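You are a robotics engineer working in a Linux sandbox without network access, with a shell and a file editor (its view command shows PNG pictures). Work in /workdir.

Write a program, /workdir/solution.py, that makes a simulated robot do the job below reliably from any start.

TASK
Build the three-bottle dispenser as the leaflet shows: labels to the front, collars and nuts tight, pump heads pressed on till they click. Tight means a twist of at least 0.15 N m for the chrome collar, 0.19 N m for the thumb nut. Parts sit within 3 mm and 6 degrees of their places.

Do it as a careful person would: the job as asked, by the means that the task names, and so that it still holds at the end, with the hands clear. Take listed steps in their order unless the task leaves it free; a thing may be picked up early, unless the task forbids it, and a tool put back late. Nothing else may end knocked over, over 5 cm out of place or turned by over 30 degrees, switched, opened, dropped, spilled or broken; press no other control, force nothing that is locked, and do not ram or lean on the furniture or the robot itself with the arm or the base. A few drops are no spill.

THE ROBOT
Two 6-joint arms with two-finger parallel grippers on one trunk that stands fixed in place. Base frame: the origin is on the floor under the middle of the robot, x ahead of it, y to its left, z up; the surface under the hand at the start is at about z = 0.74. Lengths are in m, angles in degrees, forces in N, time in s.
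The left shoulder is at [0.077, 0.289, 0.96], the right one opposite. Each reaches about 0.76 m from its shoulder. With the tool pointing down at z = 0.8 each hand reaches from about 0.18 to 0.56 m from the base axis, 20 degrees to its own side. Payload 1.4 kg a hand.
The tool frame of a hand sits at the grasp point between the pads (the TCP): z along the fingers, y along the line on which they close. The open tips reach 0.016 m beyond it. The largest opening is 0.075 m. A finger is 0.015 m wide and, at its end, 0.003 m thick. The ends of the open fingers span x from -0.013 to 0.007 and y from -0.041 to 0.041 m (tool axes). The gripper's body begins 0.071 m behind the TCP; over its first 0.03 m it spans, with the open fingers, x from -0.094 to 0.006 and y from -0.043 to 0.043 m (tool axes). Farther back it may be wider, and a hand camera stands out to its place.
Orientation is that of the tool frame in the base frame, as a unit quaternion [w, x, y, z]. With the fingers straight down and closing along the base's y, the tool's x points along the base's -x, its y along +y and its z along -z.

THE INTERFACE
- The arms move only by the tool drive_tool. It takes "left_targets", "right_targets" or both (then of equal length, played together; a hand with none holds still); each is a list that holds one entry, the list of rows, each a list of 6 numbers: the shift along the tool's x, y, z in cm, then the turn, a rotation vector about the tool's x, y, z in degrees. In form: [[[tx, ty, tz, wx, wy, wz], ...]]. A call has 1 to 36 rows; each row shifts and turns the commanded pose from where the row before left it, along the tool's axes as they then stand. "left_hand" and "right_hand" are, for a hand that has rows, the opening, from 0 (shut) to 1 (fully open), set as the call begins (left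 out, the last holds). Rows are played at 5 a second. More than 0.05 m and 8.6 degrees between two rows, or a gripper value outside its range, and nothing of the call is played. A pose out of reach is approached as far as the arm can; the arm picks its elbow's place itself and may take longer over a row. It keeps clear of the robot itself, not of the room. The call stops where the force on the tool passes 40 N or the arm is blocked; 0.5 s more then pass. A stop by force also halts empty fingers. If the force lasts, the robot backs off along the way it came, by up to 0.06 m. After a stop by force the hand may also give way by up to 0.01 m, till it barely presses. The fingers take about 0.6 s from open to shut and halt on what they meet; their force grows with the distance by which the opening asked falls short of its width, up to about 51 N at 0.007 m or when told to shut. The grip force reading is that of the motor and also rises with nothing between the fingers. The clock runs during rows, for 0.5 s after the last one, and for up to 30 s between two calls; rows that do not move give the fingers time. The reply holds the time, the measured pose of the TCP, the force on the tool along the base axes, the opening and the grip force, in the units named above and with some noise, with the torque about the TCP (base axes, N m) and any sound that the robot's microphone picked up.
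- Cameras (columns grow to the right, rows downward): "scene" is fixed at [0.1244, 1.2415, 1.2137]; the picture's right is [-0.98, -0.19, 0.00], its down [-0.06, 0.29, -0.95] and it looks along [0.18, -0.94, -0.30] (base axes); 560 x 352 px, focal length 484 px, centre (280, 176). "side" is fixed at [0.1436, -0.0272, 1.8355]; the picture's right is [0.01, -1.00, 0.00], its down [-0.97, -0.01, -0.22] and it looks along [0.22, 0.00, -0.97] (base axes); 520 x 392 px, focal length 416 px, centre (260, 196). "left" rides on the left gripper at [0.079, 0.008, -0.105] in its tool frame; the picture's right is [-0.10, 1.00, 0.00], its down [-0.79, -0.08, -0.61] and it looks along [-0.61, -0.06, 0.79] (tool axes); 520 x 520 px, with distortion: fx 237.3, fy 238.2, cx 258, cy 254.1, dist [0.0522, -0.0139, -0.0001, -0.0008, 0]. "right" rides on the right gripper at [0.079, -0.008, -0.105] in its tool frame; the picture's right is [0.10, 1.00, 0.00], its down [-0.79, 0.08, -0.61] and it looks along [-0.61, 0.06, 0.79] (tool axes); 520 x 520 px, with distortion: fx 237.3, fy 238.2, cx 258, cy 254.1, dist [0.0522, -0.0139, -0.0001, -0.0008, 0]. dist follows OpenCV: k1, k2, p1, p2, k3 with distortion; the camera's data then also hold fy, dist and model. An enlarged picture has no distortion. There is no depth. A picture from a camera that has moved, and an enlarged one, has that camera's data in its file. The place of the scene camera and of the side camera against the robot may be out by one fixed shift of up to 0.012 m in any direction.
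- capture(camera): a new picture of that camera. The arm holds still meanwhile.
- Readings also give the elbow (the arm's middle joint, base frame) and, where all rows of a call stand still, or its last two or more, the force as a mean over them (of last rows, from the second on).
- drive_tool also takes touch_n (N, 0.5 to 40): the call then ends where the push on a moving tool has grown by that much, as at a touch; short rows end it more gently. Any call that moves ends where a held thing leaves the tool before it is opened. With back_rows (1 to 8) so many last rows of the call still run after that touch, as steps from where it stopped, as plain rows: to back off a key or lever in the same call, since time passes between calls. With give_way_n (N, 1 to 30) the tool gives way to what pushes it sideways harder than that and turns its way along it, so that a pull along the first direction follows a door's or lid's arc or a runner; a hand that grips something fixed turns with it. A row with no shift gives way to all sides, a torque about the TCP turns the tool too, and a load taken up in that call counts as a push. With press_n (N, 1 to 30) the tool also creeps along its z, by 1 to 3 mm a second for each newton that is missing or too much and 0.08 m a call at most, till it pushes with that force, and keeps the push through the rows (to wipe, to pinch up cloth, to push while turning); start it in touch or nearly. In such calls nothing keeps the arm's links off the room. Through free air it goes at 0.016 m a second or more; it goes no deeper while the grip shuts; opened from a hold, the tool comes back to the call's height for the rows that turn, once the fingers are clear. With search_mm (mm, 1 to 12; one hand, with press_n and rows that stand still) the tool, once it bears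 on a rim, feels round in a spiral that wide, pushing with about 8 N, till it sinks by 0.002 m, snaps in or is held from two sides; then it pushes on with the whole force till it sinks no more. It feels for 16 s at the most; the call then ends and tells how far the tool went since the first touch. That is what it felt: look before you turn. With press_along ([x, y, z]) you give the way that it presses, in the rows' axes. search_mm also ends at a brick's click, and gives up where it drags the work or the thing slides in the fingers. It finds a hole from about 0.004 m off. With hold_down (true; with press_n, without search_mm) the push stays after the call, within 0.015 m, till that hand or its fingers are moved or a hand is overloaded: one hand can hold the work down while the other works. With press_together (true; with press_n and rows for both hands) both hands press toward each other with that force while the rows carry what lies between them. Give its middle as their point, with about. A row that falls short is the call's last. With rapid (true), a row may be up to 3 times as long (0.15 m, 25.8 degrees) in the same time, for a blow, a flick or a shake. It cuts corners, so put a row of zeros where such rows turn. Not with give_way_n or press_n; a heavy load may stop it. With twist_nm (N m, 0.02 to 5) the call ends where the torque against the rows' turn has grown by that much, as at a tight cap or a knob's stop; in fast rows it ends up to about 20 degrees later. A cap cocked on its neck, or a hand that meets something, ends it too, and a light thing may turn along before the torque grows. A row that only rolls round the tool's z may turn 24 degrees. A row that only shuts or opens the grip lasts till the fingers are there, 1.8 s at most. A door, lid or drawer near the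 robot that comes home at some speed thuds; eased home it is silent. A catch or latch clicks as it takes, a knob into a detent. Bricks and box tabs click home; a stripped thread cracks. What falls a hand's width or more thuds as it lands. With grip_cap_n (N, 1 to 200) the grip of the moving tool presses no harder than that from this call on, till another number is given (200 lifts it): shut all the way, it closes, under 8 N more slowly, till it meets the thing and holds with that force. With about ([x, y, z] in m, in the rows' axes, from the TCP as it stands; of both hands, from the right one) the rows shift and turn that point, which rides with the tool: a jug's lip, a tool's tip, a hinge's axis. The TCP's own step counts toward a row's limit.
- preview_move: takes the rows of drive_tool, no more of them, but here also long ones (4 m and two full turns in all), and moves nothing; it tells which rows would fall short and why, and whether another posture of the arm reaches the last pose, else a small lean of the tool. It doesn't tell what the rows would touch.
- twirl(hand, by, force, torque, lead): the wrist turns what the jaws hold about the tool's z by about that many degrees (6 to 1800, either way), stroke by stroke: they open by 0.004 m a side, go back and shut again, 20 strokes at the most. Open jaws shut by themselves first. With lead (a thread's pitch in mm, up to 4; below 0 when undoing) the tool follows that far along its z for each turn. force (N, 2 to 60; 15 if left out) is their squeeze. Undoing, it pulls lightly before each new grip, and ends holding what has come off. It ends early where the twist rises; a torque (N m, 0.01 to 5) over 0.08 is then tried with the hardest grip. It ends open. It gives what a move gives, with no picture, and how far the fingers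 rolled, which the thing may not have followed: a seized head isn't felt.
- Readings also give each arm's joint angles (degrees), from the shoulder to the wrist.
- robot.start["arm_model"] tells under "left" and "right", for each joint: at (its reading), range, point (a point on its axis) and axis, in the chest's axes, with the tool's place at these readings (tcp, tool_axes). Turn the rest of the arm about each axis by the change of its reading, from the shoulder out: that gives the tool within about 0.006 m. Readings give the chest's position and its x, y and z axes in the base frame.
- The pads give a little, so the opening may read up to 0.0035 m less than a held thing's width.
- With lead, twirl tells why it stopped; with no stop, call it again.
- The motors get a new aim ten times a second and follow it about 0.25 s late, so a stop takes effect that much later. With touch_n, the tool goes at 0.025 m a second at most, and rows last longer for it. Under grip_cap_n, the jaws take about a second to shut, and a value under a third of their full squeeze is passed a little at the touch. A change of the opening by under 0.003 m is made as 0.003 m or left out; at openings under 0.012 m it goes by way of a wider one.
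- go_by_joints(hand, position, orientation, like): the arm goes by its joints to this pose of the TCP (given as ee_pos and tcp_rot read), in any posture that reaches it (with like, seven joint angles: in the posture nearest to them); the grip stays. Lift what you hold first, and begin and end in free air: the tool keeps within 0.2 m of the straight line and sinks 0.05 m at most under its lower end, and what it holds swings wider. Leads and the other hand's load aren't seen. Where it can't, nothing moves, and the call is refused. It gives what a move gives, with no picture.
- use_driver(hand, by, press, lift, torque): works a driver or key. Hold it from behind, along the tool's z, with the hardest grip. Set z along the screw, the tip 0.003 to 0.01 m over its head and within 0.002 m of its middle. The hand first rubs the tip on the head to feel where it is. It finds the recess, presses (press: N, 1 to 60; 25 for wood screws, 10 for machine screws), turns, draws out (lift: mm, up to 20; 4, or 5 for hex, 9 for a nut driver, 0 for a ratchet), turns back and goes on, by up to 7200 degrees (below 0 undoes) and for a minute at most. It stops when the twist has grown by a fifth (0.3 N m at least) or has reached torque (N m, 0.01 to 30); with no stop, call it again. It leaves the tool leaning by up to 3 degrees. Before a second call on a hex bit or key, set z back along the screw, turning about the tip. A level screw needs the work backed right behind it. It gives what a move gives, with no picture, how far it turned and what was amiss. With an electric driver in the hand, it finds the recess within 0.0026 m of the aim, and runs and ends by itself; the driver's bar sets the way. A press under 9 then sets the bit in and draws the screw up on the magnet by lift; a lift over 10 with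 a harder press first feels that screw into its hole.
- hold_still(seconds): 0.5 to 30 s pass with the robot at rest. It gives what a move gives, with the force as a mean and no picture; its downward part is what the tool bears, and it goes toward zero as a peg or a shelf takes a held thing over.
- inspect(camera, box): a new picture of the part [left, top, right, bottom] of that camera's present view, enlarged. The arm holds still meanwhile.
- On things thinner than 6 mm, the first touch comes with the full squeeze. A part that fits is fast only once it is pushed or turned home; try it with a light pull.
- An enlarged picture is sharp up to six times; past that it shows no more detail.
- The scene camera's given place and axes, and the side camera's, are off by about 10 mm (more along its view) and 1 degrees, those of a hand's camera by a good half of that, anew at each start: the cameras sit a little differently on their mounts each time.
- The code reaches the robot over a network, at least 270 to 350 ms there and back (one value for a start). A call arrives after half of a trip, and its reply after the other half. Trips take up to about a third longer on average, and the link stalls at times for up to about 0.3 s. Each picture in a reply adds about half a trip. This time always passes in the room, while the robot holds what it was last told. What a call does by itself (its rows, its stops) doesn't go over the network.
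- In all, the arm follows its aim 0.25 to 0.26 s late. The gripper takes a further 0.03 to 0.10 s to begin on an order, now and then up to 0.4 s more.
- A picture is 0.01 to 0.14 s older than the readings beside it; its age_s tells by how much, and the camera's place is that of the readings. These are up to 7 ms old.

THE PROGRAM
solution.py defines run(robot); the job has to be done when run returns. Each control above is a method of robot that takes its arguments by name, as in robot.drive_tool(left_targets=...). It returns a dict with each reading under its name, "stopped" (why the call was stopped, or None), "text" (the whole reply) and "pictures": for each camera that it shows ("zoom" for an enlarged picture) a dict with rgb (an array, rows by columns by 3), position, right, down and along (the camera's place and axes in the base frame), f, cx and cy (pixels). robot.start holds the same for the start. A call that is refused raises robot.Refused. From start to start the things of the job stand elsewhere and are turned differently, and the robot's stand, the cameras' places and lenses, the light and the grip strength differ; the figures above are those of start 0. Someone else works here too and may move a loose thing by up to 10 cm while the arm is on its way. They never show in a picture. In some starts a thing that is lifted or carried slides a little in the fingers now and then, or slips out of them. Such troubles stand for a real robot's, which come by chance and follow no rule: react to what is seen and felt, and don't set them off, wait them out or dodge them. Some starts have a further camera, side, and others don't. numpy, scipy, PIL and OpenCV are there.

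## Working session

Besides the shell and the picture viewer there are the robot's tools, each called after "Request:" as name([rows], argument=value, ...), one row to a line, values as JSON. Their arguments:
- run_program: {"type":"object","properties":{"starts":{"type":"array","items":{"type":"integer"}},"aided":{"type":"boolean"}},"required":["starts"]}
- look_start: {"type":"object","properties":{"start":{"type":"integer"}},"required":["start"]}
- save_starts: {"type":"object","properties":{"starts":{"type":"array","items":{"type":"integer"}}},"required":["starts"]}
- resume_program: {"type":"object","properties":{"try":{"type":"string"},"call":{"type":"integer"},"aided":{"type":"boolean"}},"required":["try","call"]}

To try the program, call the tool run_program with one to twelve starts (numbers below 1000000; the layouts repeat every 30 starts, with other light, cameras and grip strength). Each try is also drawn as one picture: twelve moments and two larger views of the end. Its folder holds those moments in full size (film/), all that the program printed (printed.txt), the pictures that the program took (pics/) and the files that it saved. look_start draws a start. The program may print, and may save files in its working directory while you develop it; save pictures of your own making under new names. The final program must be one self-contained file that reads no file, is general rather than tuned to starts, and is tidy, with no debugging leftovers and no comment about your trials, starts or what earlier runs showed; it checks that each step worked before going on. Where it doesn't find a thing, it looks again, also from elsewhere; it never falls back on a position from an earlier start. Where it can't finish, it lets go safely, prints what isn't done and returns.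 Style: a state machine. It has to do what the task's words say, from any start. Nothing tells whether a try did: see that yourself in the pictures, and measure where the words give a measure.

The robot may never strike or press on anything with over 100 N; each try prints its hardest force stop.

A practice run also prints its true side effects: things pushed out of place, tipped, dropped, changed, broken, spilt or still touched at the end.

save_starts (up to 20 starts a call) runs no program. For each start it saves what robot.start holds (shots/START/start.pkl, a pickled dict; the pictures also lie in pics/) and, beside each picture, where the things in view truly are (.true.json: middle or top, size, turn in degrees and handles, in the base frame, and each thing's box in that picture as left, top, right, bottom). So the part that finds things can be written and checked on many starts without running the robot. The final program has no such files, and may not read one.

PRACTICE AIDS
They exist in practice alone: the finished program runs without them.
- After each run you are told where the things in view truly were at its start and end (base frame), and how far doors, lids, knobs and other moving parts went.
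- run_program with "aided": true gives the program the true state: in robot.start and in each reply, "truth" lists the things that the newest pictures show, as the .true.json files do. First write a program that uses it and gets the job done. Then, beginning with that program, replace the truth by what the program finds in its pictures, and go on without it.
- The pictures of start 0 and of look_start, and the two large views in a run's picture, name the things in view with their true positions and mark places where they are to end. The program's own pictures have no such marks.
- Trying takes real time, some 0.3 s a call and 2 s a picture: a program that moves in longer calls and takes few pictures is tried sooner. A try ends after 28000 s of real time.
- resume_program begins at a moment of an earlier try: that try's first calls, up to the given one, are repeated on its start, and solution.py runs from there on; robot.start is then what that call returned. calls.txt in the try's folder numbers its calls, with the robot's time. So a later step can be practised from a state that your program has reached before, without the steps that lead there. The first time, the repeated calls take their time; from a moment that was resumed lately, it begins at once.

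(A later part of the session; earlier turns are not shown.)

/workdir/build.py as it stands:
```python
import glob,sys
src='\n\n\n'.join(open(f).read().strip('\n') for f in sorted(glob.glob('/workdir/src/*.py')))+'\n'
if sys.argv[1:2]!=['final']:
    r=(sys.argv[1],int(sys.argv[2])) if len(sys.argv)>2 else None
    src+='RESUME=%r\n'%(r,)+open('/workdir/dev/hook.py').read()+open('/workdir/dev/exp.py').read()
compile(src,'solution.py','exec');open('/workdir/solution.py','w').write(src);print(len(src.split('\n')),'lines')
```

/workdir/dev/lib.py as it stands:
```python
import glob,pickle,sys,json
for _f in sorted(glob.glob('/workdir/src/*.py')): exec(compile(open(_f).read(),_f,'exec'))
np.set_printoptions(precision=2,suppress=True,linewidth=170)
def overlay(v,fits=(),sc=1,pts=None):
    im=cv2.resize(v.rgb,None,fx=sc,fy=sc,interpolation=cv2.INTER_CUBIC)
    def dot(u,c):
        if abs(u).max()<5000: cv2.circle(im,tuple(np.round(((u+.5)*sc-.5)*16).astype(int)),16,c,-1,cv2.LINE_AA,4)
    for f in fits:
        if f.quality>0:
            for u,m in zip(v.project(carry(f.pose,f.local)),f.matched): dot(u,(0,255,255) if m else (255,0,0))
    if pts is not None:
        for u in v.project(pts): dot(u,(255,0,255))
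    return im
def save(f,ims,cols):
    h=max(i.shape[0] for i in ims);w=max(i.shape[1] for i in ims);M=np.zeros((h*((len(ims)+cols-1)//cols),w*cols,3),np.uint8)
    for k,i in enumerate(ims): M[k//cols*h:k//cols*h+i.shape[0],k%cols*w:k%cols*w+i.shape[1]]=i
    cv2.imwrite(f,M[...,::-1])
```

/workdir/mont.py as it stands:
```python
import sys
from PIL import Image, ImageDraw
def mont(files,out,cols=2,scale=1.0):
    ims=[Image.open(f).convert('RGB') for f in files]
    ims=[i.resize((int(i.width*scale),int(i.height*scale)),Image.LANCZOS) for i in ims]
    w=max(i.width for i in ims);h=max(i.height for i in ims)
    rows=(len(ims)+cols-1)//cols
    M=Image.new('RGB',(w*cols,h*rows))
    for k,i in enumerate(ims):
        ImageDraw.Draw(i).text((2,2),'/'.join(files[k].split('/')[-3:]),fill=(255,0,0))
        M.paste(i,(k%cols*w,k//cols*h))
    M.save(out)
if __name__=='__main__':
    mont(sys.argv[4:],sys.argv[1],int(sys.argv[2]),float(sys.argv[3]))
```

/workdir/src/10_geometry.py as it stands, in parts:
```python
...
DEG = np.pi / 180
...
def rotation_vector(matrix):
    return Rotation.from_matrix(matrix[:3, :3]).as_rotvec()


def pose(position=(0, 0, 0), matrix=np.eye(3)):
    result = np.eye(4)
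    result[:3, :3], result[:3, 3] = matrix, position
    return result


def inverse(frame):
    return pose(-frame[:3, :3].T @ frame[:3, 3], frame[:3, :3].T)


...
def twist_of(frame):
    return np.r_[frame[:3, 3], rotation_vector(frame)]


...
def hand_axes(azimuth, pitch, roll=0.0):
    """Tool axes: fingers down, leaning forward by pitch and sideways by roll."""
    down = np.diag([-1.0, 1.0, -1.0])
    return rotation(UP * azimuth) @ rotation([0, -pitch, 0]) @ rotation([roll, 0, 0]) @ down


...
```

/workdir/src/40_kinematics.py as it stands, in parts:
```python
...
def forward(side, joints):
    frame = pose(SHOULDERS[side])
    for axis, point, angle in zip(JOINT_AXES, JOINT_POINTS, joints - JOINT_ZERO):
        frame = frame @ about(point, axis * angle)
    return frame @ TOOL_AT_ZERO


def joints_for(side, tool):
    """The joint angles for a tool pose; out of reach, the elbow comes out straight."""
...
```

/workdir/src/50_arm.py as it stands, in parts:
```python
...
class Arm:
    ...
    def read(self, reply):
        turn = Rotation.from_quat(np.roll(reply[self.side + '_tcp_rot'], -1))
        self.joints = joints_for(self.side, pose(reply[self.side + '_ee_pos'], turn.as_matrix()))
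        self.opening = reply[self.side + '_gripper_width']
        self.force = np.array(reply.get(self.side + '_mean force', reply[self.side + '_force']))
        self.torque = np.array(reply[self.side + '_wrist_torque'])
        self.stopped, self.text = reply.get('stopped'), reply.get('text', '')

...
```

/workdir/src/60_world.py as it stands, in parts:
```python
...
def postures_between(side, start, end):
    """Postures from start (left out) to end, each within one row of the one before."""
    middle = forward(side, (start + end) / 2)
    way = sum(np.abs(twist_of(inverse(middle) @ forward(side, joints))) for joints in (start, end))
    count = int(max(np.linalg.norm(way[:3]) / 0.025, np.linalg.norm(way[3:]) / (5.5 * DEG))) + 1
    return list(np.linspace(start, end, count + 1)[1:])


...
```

```bash
cd /workdir/runs/006_start0 && cut -c1-210 dev.log | awk 'NR<=60 || /pump/' | head -120; echo ......; sed -n '/== approach @4[0-9]/,/== choose/p' dev.log | cut -c1-250 | head -0; cat printed.txt | tail -3
```

```text
== find_stand @0 0s real0
== calibrate @0 0s real0
 #1 3s drive r n9 [-37.6  19.2 -16.8] {'right_hand': 1.0} F [-1.5  0.7 -0.9] T [-0.03, 0.03, 0.03] w75.1 f0   
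 #2 6s drive l n11 [-23.6   7.7  47. ] {'left_hand': 1.0} F [ 1.7 -1.2  0.3] T [0.0, 0.03, 0.01] w75.1 f0   
  v3 stand q0.77 n320 sh0.93 d [-4.2  7.1 -2.2  2.   0.9  0.5] at [-4.2  7.1 -2.2] tilt2.2 yaw0.5 
  tips False [  0.1 -15.8 139.9]
 #5 12s drive l n20 [  70.8 -100.    -8.2] {'left_hand': 1.0} F [0.1 0.4 0.5] T [0.01, 0.02, 0.01] w75.1 f0   
  v6 stand q0.83 n348 sh0.94 d [7.7 7.7 3.3 1.3 0.7 0.1] at [7.7 7.7 3.3] tilt1.5 yaw0.1 
  tips False [ -5.6 -13.9 143.4]
 #8 16s drive l n9 [-43.2  78.9 -47.8] {'left_hand': 1.0} F [ 0.3 -0.7  0.3] T [0.03, -0.02, 0.04] w75.1 f0   
  v9 stand q0.85 n378 sh1.00 d [ 0.6  1.2 -2.  -0.3  0.3  0.2] at [ 0.6  1.2 -2. ] tilt0.4 yaw0.2 
  tips True [ -5.9 -13.7 140.1]
 #11 20s drive l n11 [-138.6   13.3   19.8] {'left_hand': 1.0} F [-1.4  0.9 -0.8] T [0.0, -0.04, -0.01] w75.1 f0   
  v12 stand q0.75 n265 sh0.79 d [ 1.3  0.5 -0.4  0.1 -0.1 -0. ] at [ 1.3  0.5 -0.4] tilt0.1 yaw-0.0 
  tips False [ -5.9 -13.7 140.2]
 #14 28s drive l n27 [-31.1 -37.4  27. ] {'left_hand': 1.0} F [-2.   1.9 -0.8] T [-0.02, -0.01, 0.0] w75.1 f0   
  v15 stand q0.94 n212 sh0.73 d [-2.9 -0.8 -1.1 -0.2  0.3 -0.2] at [-2.9 -0.8 -1.1] tilt0.4 yaw-0.2 
  tips False [ -6.  -13.7 140.5]
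 #17 32s drive l n10 [109.8 -85.6   1.2] {'left_hand': 1.0} F [-0.3 -0.5  0.1] T [0.03, 0.0, 0.0] w75.1 f0   
  v18 stand q0.73 n281 sh0.82 d [-0.3  1.8 -0.1  0.1  0.2  0.1] at [-0.3  1.8 -0.1] tilt0.2 yaw0.1 
  tips False [ -6.  -13.7 140.3]
 #20 36s drive l n10 [37.6 50.4  7.1] {'left_hand': 1.0} F [-1.4  0.1 -0.5] T [0.0, 0.0, 0.02] w75.1 f0   
  v21 stand q0.90 n320 sh0.93 d [ 0.6  1.1 -0.5 -0.1 -0.1  0.1] at [ 0.6  1.1 -0.5] tilt0.1 yaw0.1 
  tips False [ -6.  -13.7 140.3]
 #23 44s drive l n30 [ 203.6  112.3 -159.2] {'left_hand': 1.0} F [-1.6 -1.1 -0.8] T [0.0, 0.02, -0.03] w75.1 f0   
 #24 50s drive r n24 [-111.3  533.1   90.7] {'right_hand': 1.0} F [-1.2 -1.5 -0.4] T [-0.01, 0.02, 0.05] w75.1 f0   
  v25 stand q0.78 n326 sh0.94 d [-2.8 -1.8  7.6  0.3  1.9 -2.5] at [-2.8 -1.8  7.6] tilt1.9 yaw-2.5 
  tips False [  0.2 -14.6 142.1]
 #27 55s drive r n17 [104.8 -67.7 -57.6] {'right_hand': 1.0} F [2.  0.7 0.2] T [0.0, -0.06, -0.02] w75.1 f0   
  v28 stand q0.89 n328 sh0.99 d [-10.8  -7.2  -4.   -0.9   2.    0.8] at [-10.8  -7.2  -4. ] tilt2.2 yaw0.8 
  tips False [  3.4 -11.9 141.4]
 #30 59s drive r n10 [-123.   -88.5   51.7] {'right_hand': 1.0} F [-2.1 -2.3 -0.8] T [0.02, 0.01, 0.01] w75.1 f0   
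  v31 stand q0.93 n269 sh0.79 d [-1.   4.  -0.3  0.3 -0.1  0.2] at [-1.   4.  -0.3] tilt0.3 yaw0.2 
  tips False [  1.8  -8.9 140.1]
 #33 63s drive r n9 [ 72.   98.9 -55.9] {'right_hand': 1.0} F [1.  1.1 0.4] T [-0.02, -0.01, 0.0] w75.1 f0   
  v34 stand q0.93 n389 sh0.89 d [ 0.4  0.1  1.2 -0.  -0.  -0. ] at [0.4 0.1 1.2] tilt0.0 yaw-0.0 
  tips False [  1.5  -9.  139.9]
 #36 68s drive r n13 [28.7 32.1 26.2] {'right_hand': 1.0} F [1.  1.  0.3] T [-0.03, -0.02, 0.01] w75.1 f0   
  v37 stand q0.77 n360 sh1.00 d [ 0.4 -0.5 -1.8  0.   0.3 -0. ] at [ 0.4 -0.5 -1.8] tilt0.3 yaw-0.0 
  tips False [  1.4  -8.5 140.3]
 #39 72s drive r n13 [-17.5  18.    5. ] {'right_hand': 1.0} F [-0.4 -1.7 -0.4] T [0.04, 0.0, 0.02] w75.1 f0   
  v40 stand q0.86 n384 sh1.00 d [0.  0.  0.  0.1 0.1 0. ] at [0. 0. 0.] tilt0.1 yaw0.0 
  tips False [  1.3  -8.6 140.6]
 #42 76s drive r n10 [ 16.3 160.5   4.2] {'right_hand': 1.0} F [-0.9 -2.6 -0.8] T [0.01, 0.01, 0.02] w75.1 f0   
  v43 stand q0.79 n354 sh1.00 d [-0.2 -0.5  0.4  0.1 -0.1  0.1] at [-0.2 -0.5  0.4] tilt0.1 yaw0.1 
  tips False [  1.   -8.6 140.9]
== survey @44 76s real64
== choose @44 76s real64
== approach @44 76s real65 bottle 62 left pitch/roll [8. 0.] az-45 seat cost0.7
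 #45 86s drive r n27 [-258.7 -529.1  116.9] {'right_hand': 1.0} F [ 1.2 -1.1  0.6] T [0.03, 0.04, 0.02] w75.1 f0   
 #46 90s drive l n14 [ -54.4 -124.4  110.3] {'left_hand': 0.504} F [ 0.8 -0.2 -0. ] T [0.01, 0.01, 0.02] w38.1 f0   
  v47 bottle q0.89 n227 sh1.00 d [-0.   0.6 -0.6  0.   0.   0.3] at [ -6.  285.6  -0.6] tilt0.0 yaw19.3 vs truth [-0.   0.6 -0.6] yaw 0 (tilt 0)
== grip @47 90s real74 bottle 62
 #48 91s drive l n2 [ 4.9 -0.4 18.3]  F [-0.3  0.4  1.3] T [0.05, 0.01, -0.03] w38.1 f0   
 #49 93s drive l n5 [-0.8  0.3 23.7]  F [-0.1 -0.2  0.9] T [0.01, 0.02, 0.0] w38.1 f0   
 #50 95s drive l n4 [ 3.1  2.2 -4.4]  F [ 1.9 -0.  -0.3] T [-0.02, 0.02, 0.04] w38.1 f0   
 #51 96s drive l n4 [ 3.  -2.5  4. ]  F [-0.4  0.2  0.6] T [-0.03, 0.0, 0.0] w38.1 f0   
  v52 bottle q0.89 n198 sh0.97 d [-0.8  0.7 -0.8  0.   0.  -0. ] at [ -6.8 286.3  -1.4] tilt0.0 yaw19.3 vs truth [-0.8  1.3 -1.4] yaw 0 (tilt 0)
 #53 99s drive l n4 [-1.6  3.7 -1.6]  F [ 1.4 -0.2 -0.2] T [-0.02, -0.02, 0.02] w38.1 f0   
 #54 100s drive l n4 [-1.7 -1.9 -0.3]  F [ 0.3  0.1 -0.8] T [0.01, 0.02, -0.01] w38.1 f0   
== approach @135 232s real224 pump 62 right pitch/roll [30.  0.] az60 seat cost3.7
  v138 pump q0.96 n109 sh1.00 d [2.7 2.1 1.6 0.  0.  0. ] at [ 132.7 -345.9    7.6] tilt0.0 yaw0.0 vs truth [2.7 2.1 1.6] yaw 0 (tilt 0)
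== grip @138 246s real234 pump 62
  v143 pump q0.93 n106 sh1.00 d [-0.1 -1.3  0.1  0.   0.   0. ] at [ 132.6 -347.2    7.7] tilt0.0 yaw0.0 vs truth [2.6 0.8 1.7] yaw 0 (tilt 0)
  v148 pump q0.96 n77 sh0.70 d [ 0.  -0.   0.4  0.4 -0.4  0.1] at [ 133.7 -346.7    8.1] tilt0.6 yaw0.2 vs truth [2.7 1.3 2.1] yaw 0 (tilt 0)
  v150 pump q0.90 n73 sh0.71 d [ 0.   0.1 -0.  -0.   0.1 -0.1] at [ 132.7 -346.9   88. ] tilt0.7 yaw-0.1 vs truth [2.7 1.1 3. ] yaw 0 (tilt 0)
== carry @150 265s real250 pump 62
......
calls 150 time 264.9 real 250
```

```bash
cd /workdir/runs/006_start0 && sed -n '61,100p' dev.log | cut -c1-230; python3 ../../mont.py /tmp/m.png 4 0.9 v/0004.png v/0010.png v/0013.png v/0026.png v/0029.png v/0143.jpg v/0148.jpg v/0150.jpg
```

```text
 #55 102s drive l n4 [ 0.7  0.7 -0.1]  F [ 0.5 -0.2 -0.8] T [-0.01, 0.0, -0.01] w38.1 f0   
 #56 104s drive l n7 [0. 0. 0.] {'grip_cap_n': 200, 'left_hand': 0.0} F [ 1.7  0.1 -0.1] T [-0.04, 0.06, 0.01] w22.9 f51   
  v57 bottle q0.91 n185 sh0.88 d [-0.7  0.2  0.9  0.4 -0.8  0.2] at [ -6.4 286.7  -0.5] tilt0.9 yaw19.5 vs truth [ 0.6  1.7 -0.5] yaw 0 (tilt 1)
 #58 107s drive l n7 [ -1.9  -1.1 -32. ]  F [ 0.1 -0.3 -2.5] T [-0.02, 0.01, 0.01] w22.9 f51   
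  v59 bottle q0.92 n187 sh0.89 d [-0.1  0.1  0.2 -0.1 -0.1 -0. ] at [ -7.5 287.5  30.3] tilt0.6 yaw19.6 vs truth [0.5 2.5 0.3] yaw 1 (tilt 0)
== carry @59 107s real88 bottle 62
 #60 113s drive l n21 [-134.9 -177.3   10.2]  F [-0.3  0.2 -1.1] T [-0.01, 0.04, 0.0] w22.9 f50   
== align @60 113s real97 bottle 62
  v61 stand q0.72 n288 sh0.86 d [ 0.2  0.4 -0.4  0.1 -0.1  0. ] at [ 0.2  0.4 -0.4] tilt0.2 yaw0.0 
  v62 bottle q0.96 n195 sh0.89 d [-0.1  0.1  0.3  0.  -0.  -0.1] at [-0.8 60.8 36.4] tilt0.2 yaw-0.1 vs truth [-0.8 -0.2  0.4] yaw -0 (tilt 0)
 #63 116s drive l n4 [1.5 2.4 8.2]  F [ 0.2  0.  -1.1] T [-0.02, 0.01, -0.05] w22.9 f51   
 #64 118s drive l n4 [-1.2 -3.6 -3.7]  F [ 0.9 -0.8 -2.3] T [-0.02, 0.01, -0.03] w22.9 f51   
 #65 119s drive l n4 [-0.7  3.7 -1.2]  F [-0.5 -0.  -2.3] T [0.0, -0.06, -0.01] w22.9 f51   
  v66 bottle q0.91 n185 sh0.88 d [ 0.  -0.1 -0.1  0.   0.   0. ] at [ 3.5 62.2 29.6] tilt0.4 yaw0.1 vs truth [0.5 0.2 0.6] yaw 0 (tilt 0)
 #67 121s drive l n4 [ 3.8 -4.1  7.1]  F [ 0.7 -0.2 -1.2] T [-0.03, 0.02, 0.0] w22.9 f51   
 #68 123s drive l n4 [-0.9  2.  -3.8]  F [-1.7  0.8 -1.8] T [-0.01, 0.01, -0.02] w22.9 f51   
 #69 125s drive l n4 [-0.7 -1.   3.8]  F [-0.1 -0.  -1.1] T [-0.02, 0.02, -0.02] w22.9 f51   
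== insert @69 125s real112 bottle 62
 #70 127s drive l n11 [ 2.3  1.6 23.1] {'touch_n': 6} F [-0.6  0.5  5.4] T [-0.13, -0.11, -0.02] w22.9 f51 stopped in row 10 (left hand): the force on the tool changed by as much as was asked; the commanded pose now lies on the ro
  v71 bottle q0.91 n146 sh0.70 d [ 0.1 -0.4  0.   0.7  0.1  0.1] at [-0.4 63.8  5.7] tilt0.8 yaw0.3 vs truth [ 0.6  1.8 -0.3] yaw 0 (tilt 0)
== release @71 127s real116 bottle 62
 #72 130s drive l n3 [0. 0. 0.] {'grip_cap_n': 200, 'left_hand': 0.451} F [-0.1 -0.1  0.8] T [0.01, -0.03, 0.01] w34.0 f0   
 #73 132s drive l n8 [ -3.1   0.3 -42.7]  F [ 0.1 -0.3 -0.7] T [0.02, -0.01, 0.01] w34.0 f0   
== verify @73 132s real119 bottle 62
  v74 stand q0.49 n194 sh0.85 d [ 0.1 -0.1  0.2 -0.  -0.   0. ] at [ 0.1 -0.1  0.2] tilt0.1 yaw0.0 
  v75 bottle q0.82 n173 sh0.83 d [ 0.1  0.1  0.7 -0.2 -0.1  0.1] at [-0.3 63.9  6.5] tilt0.6 yaw0.4 vs truth [0.7 0.9 0.5] yaw 0 (tilt 0)
== choose @75 132s real120 bottle 62
== approach @75 132s real121 bottle 0 left pitch/roll [8. 0.] az-60 seat cost0.8
 #76 139s drive l n19 [ 11.5 357.2  14.9] {'left_hand': 0.504} F [-1.5 -0.5 -0.2] T [-0.03, 0.02, 0.0] w37.7 f0   
  v77 bottle q0.88 n245 sh1.00 d [ 1.1  1.8  0.1  0.   0.  -0.3] at [ 13.1 425.8   0.1] tilt0.0 yaw101.7 vs truth [1.1 1.8 0.1] yaw -0 (tilt 0)
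== grip @77 139s real125 bottle 0
 #78 141s drive l n1 [-1.1  2.8 11.5]  F [ 0.3 -0.1  0.8] T [-0.04, -0.02, 0.01] w37.7 f0   
 #79 143s drive l n5 [ 1.6 -2.9 26.8]  F [ 0.  -0.4  0.7] T [0.03, 0.03, 0.01] w37.7 f0   
 #80 144s drive l n4 [ 4.2 -1.5 -2.8]  F [-1.1 -0.7  0.2] T [0.01, -0.01, -0.01] w37.7 f0   
 #81 146s drive l n4 [-2.9  2.4  2.3]  F [ 0.8 -0.   0.4] T [-0.01, 0.03, 0.01] w37.7 f0   
  v82 bottle q0.87 n232 sh0.96 d [-1.2  1.4  1.3  0.   0.   0.2] at [ 11.9 427.2   1.3] tilt0.0 yaw101.8 vs truth [-0.1  3.2  1.3] yaw -0 (tilt 0)
 #83 148s drive l n4 [ 0.4  1.5 -6.9]  F [ 0.  -0.1 -0.9] T [0.01, -0.01, 0.01] w37.7 f0   
 #84 150s drive l n4 [ 0.8 -0.4  7.7]  F [-0.1 -0.3  0.5] T [-0.01, 0.02, -0.02] w37.7 f0   
 #85 151s drive l n4 [ 0.4  0.1 -6.2]  F [-0.6 -0.3 -0.2] T [0.01, -0.03, 0.02] w37.7 f0   
 #86 154s drive l n7 [0. 0. 0.] {'grip_cap_n': 200, 'left_hand': 0.0} F [1.4 0.6 1.6] T [-0.06, -0.05, -0.01] w23.3 f51   
```

View /tmp/m.png

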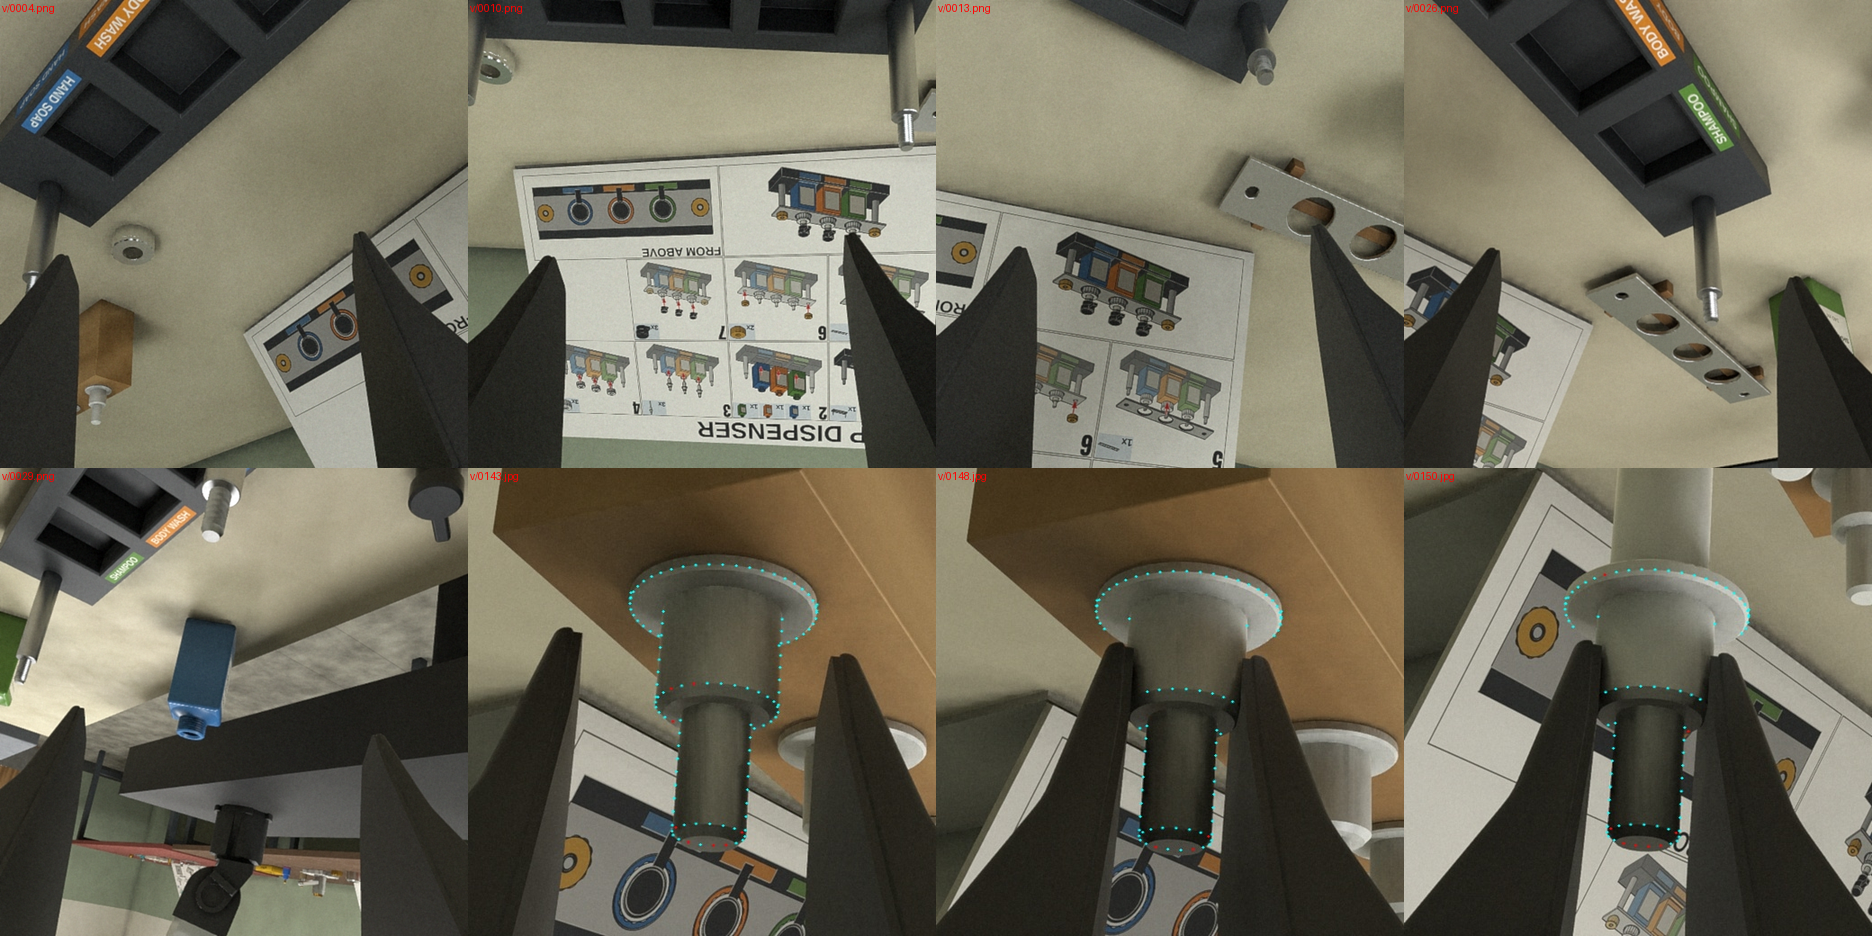

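```bash
cd /workdir && cat > dev/exp.py <<'E'
def experiment(b):
    out=[]
    for a,goal in zip(b.arms,(pose((.42,.15,.93),hand_axes(-.4,.3)),pose((.50,-.15,.93),hand_axes(.9,.5)))):
        h=a.side;cmd=forward(h,a.joints)
        def go(path,rest=3):
            nonlocal cmd
            rows=[]
            for q in path:
                T=forward(h,q);rows.append((twist_of(inverse(cmd)@T)/np.repeat([.01,DEG],3)).tolist());cmd=T
            r=a.robot.drive_tool(**{h+'_targets':[rows+[[0]*6]*rest]});a.read(r)
            out.append((h,joints_for(h,cmd),a.joints,np.array(r[h+'_joint angles']),a.force,a.torque))
        q0=joints_for(h,goal);go(postures_between(h,a.joints,q0))
        sg=np.array([1,1,-1,1,1,1])*np.array([.4,.7,.7,1,1,1])*DEG
        for k in list(np.arange(0,1.7,.2))+list(np.arange(1.4,-1.7,-.2))+list(np.arange(-1.4,1,.2)): go([q0+sg*k])
        go([],10)
        for k in (3,0,-3,0,1.5,0,-1.5,0): go([q0+sg*k]);
        for k in (3,0,-3,0): go(list(np.linspace(joints_for(h,cmd),q0+sg*k,7)[1:]));
    pickle.dump(out,open('stair.pkl','wb'))
    return True
E
python3 build.py
```

```text
1286 lines
```

Request:
run_program(starts=[1], aided=true)

```text
start 1: the program ran to its end; ended at 182 s after 102 calls; force stops 0; side effects: none; picture: runs/007_start1/film.png
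truly, at the start (base frame, m): square shampoo bottle middle [0.453, 0.365, 0.789], turned -99.0 degrees; white pump middle [0.65, -0.202, 0.795], turned -90.0 degrees; square body wash bottle middle [0.421, 0.477, 0.789], turned -130.0 degrees; white pump middle [0.65, -0.25, 0.795], turned -90.0 degrees; square hand soap bottle middle [0.446, 0.253, 0.789], turned -106.0 degrees; white pump middle [0.65, -0.298, 0.795], turned -90.0 degrees; locking plate middle [0.63, 0.35, 0.754], turned -90.0 degrees; chrome collar middle [0.535, -0.122, 0.747], turned -115.0 degrees; pump head middle [0.441, -0.083, 0.75], turned 147.0 degrees; chrome collar middle [0.549, -0.253, 0.747], turned -87.0 degrees; pump head middle [0.479, -0.202, 0.75], turned -95.0 degrees; chrome collar middle [0.491, -0.298, 0.747], turned -110.0 degrees; pump head middle [0.399, -0.359, 0.75], turned -102.0 degrees; thumb nut middle [0.372, -0.151, 0.747], turned 44.0 degrees; thumb nut middle [0.409, -0.299, 0.747], turned 165.0 degrees; dispenser stand middle [0.52, 0.05, 0.795], turned -90.0 degrees
truly, at the end (base frame, m): square shampoo bottle middle [0.453, 0.365, 0.789], turned -99.0 degrees; white pump middle [0.65, -0.202, 0.795], turned -90.0 degrees; square body wash bottle middle [0.421, 0.477, 0.789], turned -130.0 degrees; white pump middle [0.65, -0.25, 0.795], turned -90.0 degrees; square hand soap bottle middle [0.446, 0.253, 0.789], turned -106.0 degrees; white pump middle [0.65, -0.298, 0.795], turned -90.0 degrees; locking plate middle [0.63, 0.35, 0.754], turned -90.0 degrees; chrome collar middle [0.535, -0.122, 0.747], turned -115.0 degrees; pump head middle [0.441, -0.083, 0.75], turned 147.0 degrees; chrome collar middle [0.549, -0.253, 0.747], turned -87.0 degrees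; pump head middle [0.479, -0.202, 0.75], turned -95.0 degrees; chrome collar middle [0.491, -0.298, 0.747], turned -110.0 degrees; pump head middle [0.399, -0.359, 0.75], turned -102.0 degrees; thumb nut middle [0.372, -0.151, 0.747], turned 44.0 degrees; thumb nut middle [0.409, -0.299, 0.747], turned 165.0 degrees; dispenser stand middle [0.52, 0.05, 0.795], turned -90.0 degrees
calls 102 time 182.0 real 97
```

```bash
cd /workdir && python3 - <<'E'
import pickle,numpy as np,glob
np.set_printoptions(precision=2,suppress=True,linewidth=200,floatmode='fixed')
O=pickle.load(open(sorted(glob.glob('runs/*/stair.pkl'))[-1],'rb'))
for h in('left','right'):
    R=[o for o in O if o[0]==h];q0=R[0][1]
    for i,o in enumerate(R):
        if h=='left' or i>36 or i%3==0: print(i,'%.1f'%np.degrees(o[1]-q0)[3],'q',np.degrees(o[2]-q0),'lag',np.degrees(o[1]-o[2]))
E
```

```text
0 0.0 q [-0.35 -0.08 -0.04  0.46  0.19 -0.67] lag [ 0.35  0.08  0.04 -0.46 -0.19  0.67]
1 0.0 q [-0.35 -0.10 -0.02  0.45  0.19 -0.68] lag [ 0.35  0.10  0.02 -0.45 -0.19  0.68]
2 0.2 q [-0.16 -0.05  0.03  0.38  0.13 -0.47] lag [ 0.24  0.19 -0.17 -0.18  0.07  0.67]
3 0.4 q [ 0.03  0.13 -0.28  0.50  0.31 -0.20] lag [ 0.13  0.15 -0.00 -0.10  0.09  0.60]
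4 0.6 q [ 0.03  0.13 -0.28  0.50  0.31 -0.20] lag [ 0.21  0.29 -0.14  0.10  0.29  0.80]
5 0.8 q [ 0.28  0.16 -0.28  0.44  0.57  0.49] lag [ 0.04  0.40 -0.28  0.36  0.23  0.31]
6 1.0 q [ 0.27  0.13 -0.17  0.36  0.56  0.48] lag [ 0.13  0.57 -0.53  0.64  0.44  0.52]
7 1.2 q [ 0.42  0.62 -0.81  0.93  0.90  0.45] lag [ 0.06  0.22 -0.03  0.27  0.30  0.75]
8 1.4 q [ 0.50  0.76 -1.02  1.21  1.14  0.97] lag [0.06 0.22 0.04 0.19 0.26 0.43]
9 1.6 q [ 0.50  0.76 -1.02  1.21  1.14  0.97] lag [ 0.14  0.36 -0.10  0.39  0.46  0.63]
10 1.4 q [ 0.50  0.76 -1.02  1.21  1.14  0.97] lag [0.06 0.22 0.04 0.19 0.26 0.43]
11 1.2 q [ 0.51  0.78 -1.03  1.20  1.14  0.98] lag [-0.03  0.06  0.19  0.00  0.06  0.22]
12 1.0 q [ 0.29  0.71 -1.00  1.14  0.96  0.90] lag [ 0.11 -0.01  0.30 -0.14  0.04  0.10]
13 0.8 q [ 0.29  0.71 -1.00  1.14  0.96  0.90] lag [ 0.03 -0.15  0.44 -0.34 -0.16 -0.10]
14 0.6 q [ 0.06  0.40 -0.21  0.80  0.81  0.69] lag [ 0.18  0.02 -0.21 -0.20 -0.21 -0.09]
15 0.4 q [ 0.07  0.42 -0.22  0.78  0.81  0.70] lag [ 0.09 -0.14 -0.06 -0.38 -0.41 -0.30]
16 0.2 q [ 0.09  0.43 -0.26  0.81  0.82  0.72] lag [-0.01 -0.29  0.12 -0.61 -0.62 -0.52]
17 0.0 q [0.12 0.14 0.08 0.42 0.75 0.65] lag [-0.12 -0.14 -0.08 -0.42 -0.75 -0.65]
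18 -0.2 q [-0.12  0.14  0.06  0.41  0.16  0.14] lag [ 0.04 -0.28  0.08 -0.61 -0.36 -0.34]
19 -0.4 q [-0.12 -0.28  0.61 -0.30  0.16  0.15] lag [-0.04  0.00 -0.33 -0.10 -0.56 -0.55]
20 -0.6 q [-0.09 -0.23  0.56 -0.30  0.17  0.17] lag [-0.15 -0.19 -0.14 -0.30 -0.77 -0.77]
21 -0.8 q [-0.28 -0.11  0.39 -0.17 -0.38 -0.27] lag [-0.04 -0.45  0.17 -0.63 -0.42 -0.53]
22 -1.0 q [-0.45 -0.39  0.61 -0.56 -0.52 -0.42] lag [ 0.05 -0.31  0.09 -0.44 -0.48 -0.58]
23 -1.2 q [-0.47 -0.64  0.90 -0.95 -0.68 -0.98] lag [-0.01 -0.20 -0.06 -0.25 -0.52 -0.22]
24 -1.4 q [-0.47 -0.64  0.90 -0.95 -0.68 -0.98] lag [-0.09 -0.34  0.08 -0.45 -0.72 -0.42]
25 -1.6 q [-0.72 -0.79  1.06 -1.08 -1.23 -1.03] lag [ 0.08 -0.33  0.06 -0.52 -0.37 -0.57]
26 -1.4 q [-0.60 -0.85  1.28 -1.24 -1.19 -0.91] lag [ 0.04 -0.13 -0.30 -0.16 -0.21 -0.49]
27 -1.2 q [-0.60 -0.85  1.28 -1.24 -1.19 -0.91] lag [ 0.12  0.01 -0.44  0.04 -0.01 -0.29]
28 -1.0 q [-0.44 -0.74  0.90 -1.10 -1.07 -0.89] lag [ 0.04  0.04 -0.20  0.10  0.07 -0.11]
29 -0.8 q [-0.44 -0.74  0.90 -1.10 -1.07 -0.89] lag [ 0.12  0.18 -0.34  0.30  0.27  0.09]
30 -0.6 q [-0.32 -0.56  0.53 -1.06 -0.97 -0.89] lag [ 0.08  0.14 -0.11  0.46  0.37  0.29]
31 -0.4 q [-0.41 -0.57  0.55 -1.06 -0.98 -0.87] lag [ 0.25  0.29 -0.27  0.66  0.58  0.47]
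32 -0.2 q [-0.05 -0.28  0.35 -0.91 -0.35 -0.61] lag [-0.03  0.14 -0.21  0.71  0.15  0.41]
33 0.0 q [-0.07 -0.43  0.54 -1.06 -0.38 -0.63] lag [ 0.07  0.43 -0.54  1.06  0.38  0.63]
34 0.2 q [ 0.00 -0.08  0.06 -0.35 -0.31 -0.23] lag [ 0.08  0.22 -0.20  0.55  0.51  0.43]
35 0.4 q [ 0.00 -0.08  0.06 -0.35 -0.31 -0.23] lag [ 0.16  0.36 -0.34  0.75  0.71  0.63]
36 0.6 q [ 0.30  0.28 -0.39  0.23  0.32 -0.16] lag [-0.06  0.14 -0.03  0.37  0.28  0.76]
37 0.8 q [ 0.22  0.20 -0.27  0.16  0.49  0.32] lag [ 0.10  0.36 -0.29  0.64  0.31  0.48]
38 0.8 q [ 0.22  0.20 -0.27  0.16  0.49  0.32] lag [ 0.10  0.36 -0.29  0.64  0.31  0.48]
39 3.0 q [ 1.07  1.79 -1.84  2.56  2.74  2.48] lag [ 0.13  0.31 -0.26  0.44  0.26  0.52]
40 0.0 q [-0.01  0.67 -0.73  0.88  0.40  0.57] lag [ 0.01 -0.67  0.73 -0.88 -0.40 -0.57]
41 -3.0 q [-1.14 -1.72  1.82 -2.49 -2.37 -2.47] lag [-0.06 -0.38  0.28 -0.51 -0.63 -0.53]
42 0.0 q [ 0.10 -0.04  0.05 -0.51 -0.22 -0.37] lag [-0.10  0.04 -0.05  0.51  0.22  0.37]
43 1.5 q [ 0.48  0.82 -0.84  0.99  1.04  1.08] lag [ 0.12  0.23 -0.21  0.51  0.46  0.42]
44 0.0 q [ 0.12  0.22 -0.03  0.50  0.51  0.57] lag [-0.12 -0.22  0.03 -0.50 -0.51 -0.57]
45 -1.5 q [-0.56 -0.85  1.07 -1.20 -0.96 -0.77] lag [-0.04 -0.20 -0.02 -0.30 -0.54 -0.73]
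46 0.0 q [-0.16 -0.33  0.38 -0.75 -0.46 -0.59] lag [ 0.16  0.33 -0.38  0.75  0.46  0.59]
47 3.0 q [ 1.23  1.74 -1.64  2.31  2.78  2.77] lag [-0.03  0.36 -0.46  0.69  0.22  0.23]
48 0.0 q [ 0.13  0.25 -0.30  0.74  0.53  0.69] lag [-0.13 -0.25  0.30 -0.74 -0.53 -0.69]
49 -3.0 q [-1.08 -1.93  2.30 -2.74 -2.36 -2.44] lag [-0.12 -0.17 -0.20 -0.26 -0.64 -0.56]
50 0.0 q [-0.05 -0.12  0.11 -0.50 -0.27 -0.51] lag [ 0.05  0.12 -0.11  0.50  0.27  0.51]
0 0.0 q [-0.07 -0.42  0.41  0.35  0.40 -0.34] lag [ 0.07  0.42 -0.41 -0.35 -0.40  0.34]
3 0.4 q [ 0.11 -0.18  0.19  0.47  0.54  0.05] lag [ 0.05  0.46 -0.47 -0.07 -0.14  0.35]
6 1.0 q [ 0.32  0.36 -0.62  0.57  0.52  0.40] lag [ 0.08  0.34 -0.08  0.43  0.48  0.60]
9 1.6 q [ 0.63  0.87 -1.24  1.31  1.15  1.38] lag [0.01 0.25 0.12 0.29 0.45 0.22]
12 1.0 q [ 0.43  0.70 -0.76  1.28  1.13  1.30] lag [-0.03  0.00  0.06 -0.28 -0.13 -0.30]
15 0.4 q [ 0.11  0.42 -0.17  0.76  0.57  0.82] lag [ 0.05 -0.14 -0.11 -0.36 -0.17 -0.42]
18 -0.2 q [-0.04  0.32 -0.31  0.65  0.11  0.23] lag [-0.04 -0.46  0.45 -0.85 -0.31 -0.43]
21 -0.8 q [-0.40 -0.24  0.52 -0.39 -0.47 -0.36] lag [ 0.08 -0.32  0.04 -0.41 -0.33 -0.44]
24 -1.4 q [-0.54 -0.53  0.66 -0.64 -0.80 -0.73] lag [-0.02 -0.45  0.32 -0.76 -0.60 -0.67]
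27 -1.2 q [-0.59 -0.64  0.98 -1.19 -1.34 -1.19] lag [ 0.11 -0.20 -0.14 -0.01  0.14 -0.01]
30 -0.6 q [-0.28 -0.42  0.05 -0.60 -0.82 -1.24] lag [ 0.04  0.00  0.37 -0.00  0.22  0.64]
33 0.0 q [-0.24 -0.48  0.18 -0.66 -0.53 -0.59] lag [ 0.24  0.48 -0.18  0.66  0.53  0.59]
36 0.6 q [ 0.13  0.10 -0.56  0.51  0.15  0.17] lag [0.11 0.32 0.14 0.09 0.45 0.43]
37 0.8 q [ 0.24  0.29 -0.66  0.73  0.44  0.06] lag [0.08 0.27 0.10 0.07 0.36 0.74]
38 0.8 q [ 0.24  0.29 -0.66  0.73  0.44  0.06] lag [0.08 0.27 0.10 0.07 0.36 0.74]
39 3.0 q [ 1.18  1.97 -2.34  2.74  2.84  2.81] lag [0.02 0.13 0.24 0.26 0.16 0.19]
40 0.0 q [ 0.08  0.45 -0.66  0.89  0.44  0.54] lag [-0.08 -0.45  0.66 -0.89 -0.44 -0.54]
41 -3.0 q [-1.17 -1.94  2.05 -2.53 -2.60 -2.44] lag [-0.03 -0.16  0.05 -0.47 -0.40 -0.56]
42 0.0 q [ 0.03 -0.03 -0.42 -0.10 -0.25 -0.50] lag [-0.03  0.03  0.42  0.10  0.25  0.50]
43 1.5 q [ 0.70  1.08 -1.49  1.34  1.35  1.14] lag [-0.10 -0.03  0.44  0.16  0.15  0.36]
44 0.0 q [ 0.09  0.32 -0.17  0.39  0.66  0.53] lag [-0.09 -0.32  0.17 -0.39 -0.66 -0.53]
45 -1.5 q [-0.68 -0.47  0.36 -0.40 -1.19 -1.22] lag [ 0.08 -0.58  0.69 -1.10 -0.31 -0.28]
46 0.0 q [-0.09 -0.22 -0.06 -0.15 -0.23 -0.38] lag [0.09 0.22 0.06 0.15 0.23 0.38]
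47 3.0 q [ 1.19  1.87 -2.16  2.69  2.89  2.44] lag [0.01 0.23 0.06 0.31 0.11 0.56]
48 0.0 q [ 0.01  0.34 -0.22  0.60  0.44  0.52] lag [-0.01 -0.34  0.22 -0.60 -0.44 -0.52]
49 -3.0 q [-1.17 -1.71  1.94 -2.42 -2.53 -2.34] lag [-0.03 -0.39  0.16 -0.58 -0.47 -0.66]
50 0.0 q [-0.08 -0.07 -0.18 -0.28 -0.35 -0.33] lag [0.08 0.07 0.18 0.28 0.35 0.33]
```

```bash
cd /workdir/dev && python3 - <<'E'
from lib import *
np.set_printoptions(precision=1,suppress=True,linewidth=200,floatmode='fixed')
O=pickle.load(open(sorted(glob.glob('../runs/*/stair.pkl'))[-1],'rb'))
for h in('left',):
    R=[o for o in O if o[0]==h];T0=forward(h,R[0][1])
    for i,o in enumerate(R):
        C,M=forward(h,o[1]),forward(h,o[2])
        print(i,'cmd',(C-T0)[:3,3]*1e3,'got',(M-T0)[:3,3]*1e3,'err',(M-C)[:3,3]*1e3,rotation_vector(M@inverse(C))/DEG,'F',o[4])
E
```

```text
0 cmd [0.0 0.0 0.0] got [-2.9 -2.5  0.5] err [-2.9 -2.5  0.5] [-0.2  0.5  0.2] F [-1.1  0.4 -0.2]
1 cmd [0.0 0.0 0.0] got [-3.0 -2.5  0.5] err [-3.0 -2.5  0.5] [-0.2  0.5  0.2] F [-0.5 -0.0  0.2]
2 cmd [-0.2  0.2 -0.3] got [-2.3 -1.0 -0.0] err [-2.1 -1.2  0.3] [-0.1  0.2  0.4] F [ 0.5 -0.4  0.5]
3 cmd [-0.4  0.4 -0.6] got [-1.1 -0.5  0.3] err [-0.7 -0.9  0.9] [-0.1 -0.0  0.5] F [-1.3  0.2  0.1]
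4 cmd [-0.5  0.6 -1.0] got [-1.1 -0.5  0.3] err [-0.6 -1.1  1.3] [-0.1 -0.2  0.6] F [-1.1  0.3  0.5]
5 cmd [-0.7  0.8 -1.3] got [-0.3  0.8  0.1] err [ 0.4 -0.0  1.4] [-0.1 -0.5  0.3] F [-1.9  0.4 -0.3]
6 cmd [-0.9  1.0 -1.6] got [-0.5  0.8 -0.2] err [ 0.4 -0.2  1.4] [-0.0 -0.7  0.5] F [-0.3 -0.1  0.4]
7 cmd [-1.1  1.2 -1.9] got [-0.1  0.7 -0.5] err [ 1.0 -0.5  1.4] [-0.1 -0.4  0.7] F [-1.7  0.6 -0.7]
8 cmd [-1.2  1.4 -2.2] got [-0.2  1.0 -0.5] err [ 1.0 -0.4  1.7] [-0.0 -0.5  0.4] F [-1.6  0.4 -0.0]
9 cmd [-1.4  1.6 -2.5] got [-0.2  1.0 -0.5] err [ 1.2 -0.6  2.0] [ 0.0 -0.7  0.6] F [-0.2 -0.4  0.3]
10 cmd [-1.2  1.4 -2.2] got [-0.2  1.0 -0.5] err [ 1.0 -0.4  1.7] [-0.0 -0.5  0.4] F [-0.3  0.0  0.2]
11 cmd [-1.1  1.2 -1.9] got [-0.1  1.0 -0.6] err [ 1.0 -0.2  1.3] [-0.1 -0.2  0.3] F [-1.8  0.6 -0.4]
12 cmd [-0.9  1.0 -1.6] got [-0.4 -0.0 -0.3] err [ 0.5 -1.0  1.3] [-0.0 -0.1 -0.0] F [-0.2  0.2  0.1]
13 cmd [-0.7  0.8 -1.3] got [-0.4 -0.0 -0.3] err [ 0.3 -0.8  1.0] [-0.1  0.1 -0.2] F [0.1 0.1 0.1]
14 cmd [-0.5  0.6 -1.0] got [-2.9 -0.3 -1.9] err [-2.4 -0.9 -0.9] [-0.0  0.4 -0.3] F [ 1.9 -0.6  0.5]
15 cmd [-0.4  0.4 -0.6] got [-2.8 -0.3 -2.0] err [-2.4 -0.7 -1.4] [-0.1  0.7 -0.5] F [ 0.9 -0.4 -0.0]
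16 cmd [-0.2  0.2 -0.3] got [-2.7 -0.2 -1.9] err [-2.5 -0.4 -1.6] [-0.1  0.9 -0.7] F [-0.1  0.6 -0.3]
17 cmd [0.0 0.0 0.0] got [-2.4  0.1 -1.5] err [-2.4  0.1 -1.5] [-0.2  0.8 -0.7] F [ 1.5 -0.7 -0.2]
18 cmd [ 0.2 -0.2  0.3] got [-2.4 -0.3 -1.4] err [-2.6 -0.1 -1.7] [ 0.1  0.8 -0.5] F [ 1.7 -0.7  0.1]
19 cmd [ 0.4 -0.4  0.7] got [-1.9 -0.5 -1.0] err [-2.3 -0.1 -1.7] [-0.2  0.5 -0.7] F [ 1.8 -0.6  0.1]
20 cmd [ 0.5 -0.6  1.0] got [-1.6 -0.4 -1.1] err [-2.1  0.2 -2.1] [-0.2  0.8 -0.8] F [ 0.2  0.1 -0.4]
21 cmd [ 0.7 -0.8  1.3] got [-1.4 -0.5 -1.1] err [-2.1  0.3 -2.4] [ 0.1  0.9 -0.6] F [ 0.1  0.2 -0.6]
22 cmd [ 0.9 -1.0  1.7] got [-1.1 -1.6 -0.2] err [-2.0 -0.6 -1.9] [ 0.0  0.7 -0.8] F [ 1.2 -0.3 -0.3]
23 cmd [ 1.1 -1.2  2.0] got [-0.8 -1.8  0.2] err [-1.9 -0.6 -1.8] [-0.2  0.6 -0.4] F [ 2.1 -0.7  0.2]
24 cmd [ 1.2 -1.4  2.3] got [-0.8 -1.8  0.2] err [-2.0 -0.4 -2.1] [-0.2  0.9 -0.5] F [ 2.2 -0.8  0.3]
25 cmd [ 1.4 -1.6  2.7] got [-1.0 -1.9  0.5] err [-2.4 -0.3 -2.2] [ 0.2  0.8 -0.7] F [ 1.3 -0.5 -0.1]
26 cmd [ 1.2 -1.4  2.3] got [-1.0 -1.0 -0.1] err [-2.2  0.4 -2.4] [ 0.2  0.6 -0.6] F [ 2.2 -0.6  0.2]
27 cmd [ 1.1 -1.2  2.0] got [-1.0 -1.0 -0.1] err [-2.1  0.2 -2.1] [ 0.2  0.3 -0.4] F [ 2.0 -0.9  0.5]
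28 cmd [ 0.9 -1.0  1.7] got [ 0.4 -0.8  1.0] err [-0.5  0.2 -0.7] [ 0.1  0.0 -0.1] F [ 0.6 -0.5  0.3]
29 cmd [ 0.7 -0.8  1.3] got [ 0.4 -0.8  1.0] err [-0.3  0.0 -0.3] [ 0.2 -0.2  0.0] F [ 0.8 -0.6  0.5]
30 cmd [ 0.5 -0.6  1.0] got [ 2.0 -0.9  1.6] err [ 1.5 -0.3  0.6] [ 0.0 -0.5  0.3] F [-1.1  0.5 -0.4]
31 cmd [ 0.4 -0.4  0.7] got [ 1.7 -1.4  1.6] err [ 1.3 -1.0  0.9] [ 0.1 -0.8  0.4] F [-0.0 -0.5  0.5]
32 cmd [ 0.2 -0.2  0.3] got [ 2.2 -0.7  0.6] err [ 2.0 -0.5  0.3] [-0.2 -0.6  0.5] F [-2.1  0.9 -0.6]
33 cmd [0.0 0.0 0.0] got [ 2.0 -0.7  0.7] err [ 2.0 -0.7  0.7] [-0.2 -0.9  0.6] F [ 0.1 -0.1  0.6]
34 cmd [-0.2  0.2 -0.3] got [1.4 0.2 0.4] err [ 1.6 -0.0  0.7] [ 0.1 -0.7  0.5] F [-1.1  0.2  0.0]
35 cmd [-0.4  0.4 -0.6] got [1.4 0.2 0.4] err [ 1.8 -0.2  1.0] [ 0.2 -0.9  0.6] F [-0.9  0.1 -0.1]
36 cmd [-0.5  0.6 -1.0] got [1.1 0.6 0.0] err [ 1.6 -0.0  1.0] [-0.1 -0.5  0.9] F [-1.9  0.5 -0.4]
37 cmd [-0.7  0.8 -1.3] got [ 0.6  0.1 -0.1] err [ 1.3 -0.7  1.2] [-0.1 -0.7  0.4] F [-0.2  0.3  0.2]
38 cmd [-0.7  0.8 -1.3] got [ 0.6  0.1 -0.1] err [ 1.3 -0.7  1.2] [-0.1 -0.7  0.4] F [-0.0  0.0  0.4]
39 cmd [-2.7  3.0 -4.6] got [-2.2  2.2 -3.7] err [ 0.5 -0.8  0.9] [-0.1 -0.5  0.4] F [-1.7  0.5 -0.4]
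40 cmd [0.0 0.0 0.0] got [-0.8 -0.5 -1.2] err [-0.8 -0.5 -1.2] [ 0.1  0.8 -0.7] F [ 2.0 -0.8  0.2]
41 cmd [ 2.6 -3.1  5.1] got [ 1.3 -3.6  3.7] err [-1.3 -0.5 -1.4] [-0.1  0.7 -0.7] F [ 2.0 -0.3  0.3]
42 cmd [0.0 0.0 0.0] got [2.2 0.2 0.3] err [2.2 0.2 0.3] [-0.1 -0.5  0.5] F [-1.9  0.9 -0.5]
43 cmd [-1.3  1.5 -2.4] got [-0.1  1.2 -1.7] err [ 1.2 -0.3  0.7] [ 0.1 -0.6  0.4] F [-2.1  0.6 -0.5]
44 cmd [0.0 0.0 0.0] got [-2.0  0.6 -1.5] err [-2.0  0.6 -1.5] [-0.0  0.8 -0.6] F [ 1.9 -0.5  0.1]
45 cmd [ 1.3 -1.5  2.5] got [-0.3 -1.6  0.9] err [-1.6 -0.1 -1.6] [-0.0  0.6 -0.8] F [ 1.3 -0.5  0.1]
46 cmd [0.0 0.0 0.0] got [ 1.3 -0.8  0.7] err [ 1.3 -0.8  0.7] [-0.0 -0.8  0.5] F [-1.4  0.5 -0.5]
47 cmd [-2.7  3.0 -4.6] got [-1.6  3.2 -4.2] err [1.1 0.2 0.4] [-0.1 -0.6  0.3] F [-2.0  0.3 -0.8]
48 cmd [0.0 0.0 0.0] got [-1.7  0.6 -0.5] err [-1.7  0.6 -0.5] [-0.0  0.7 -0.7] F [ 2.0 -0.6  0.3]
49 cmd [ 2.6 -3.1  5.1] got [ 0.4 -2.8  2.8] err [-2.2  0.3 -2.3] [-0.1  0.8 -0.6] F [ 1.8 -0.5  0.1]
50 cmd [0.0 0.0 0.0] got [ 1.5 -0.6  0.5] err [ 1.5 -0.6  0.5] [-0.1 -0.5  0.5] F [-1.5  0.6 -0.3]
```

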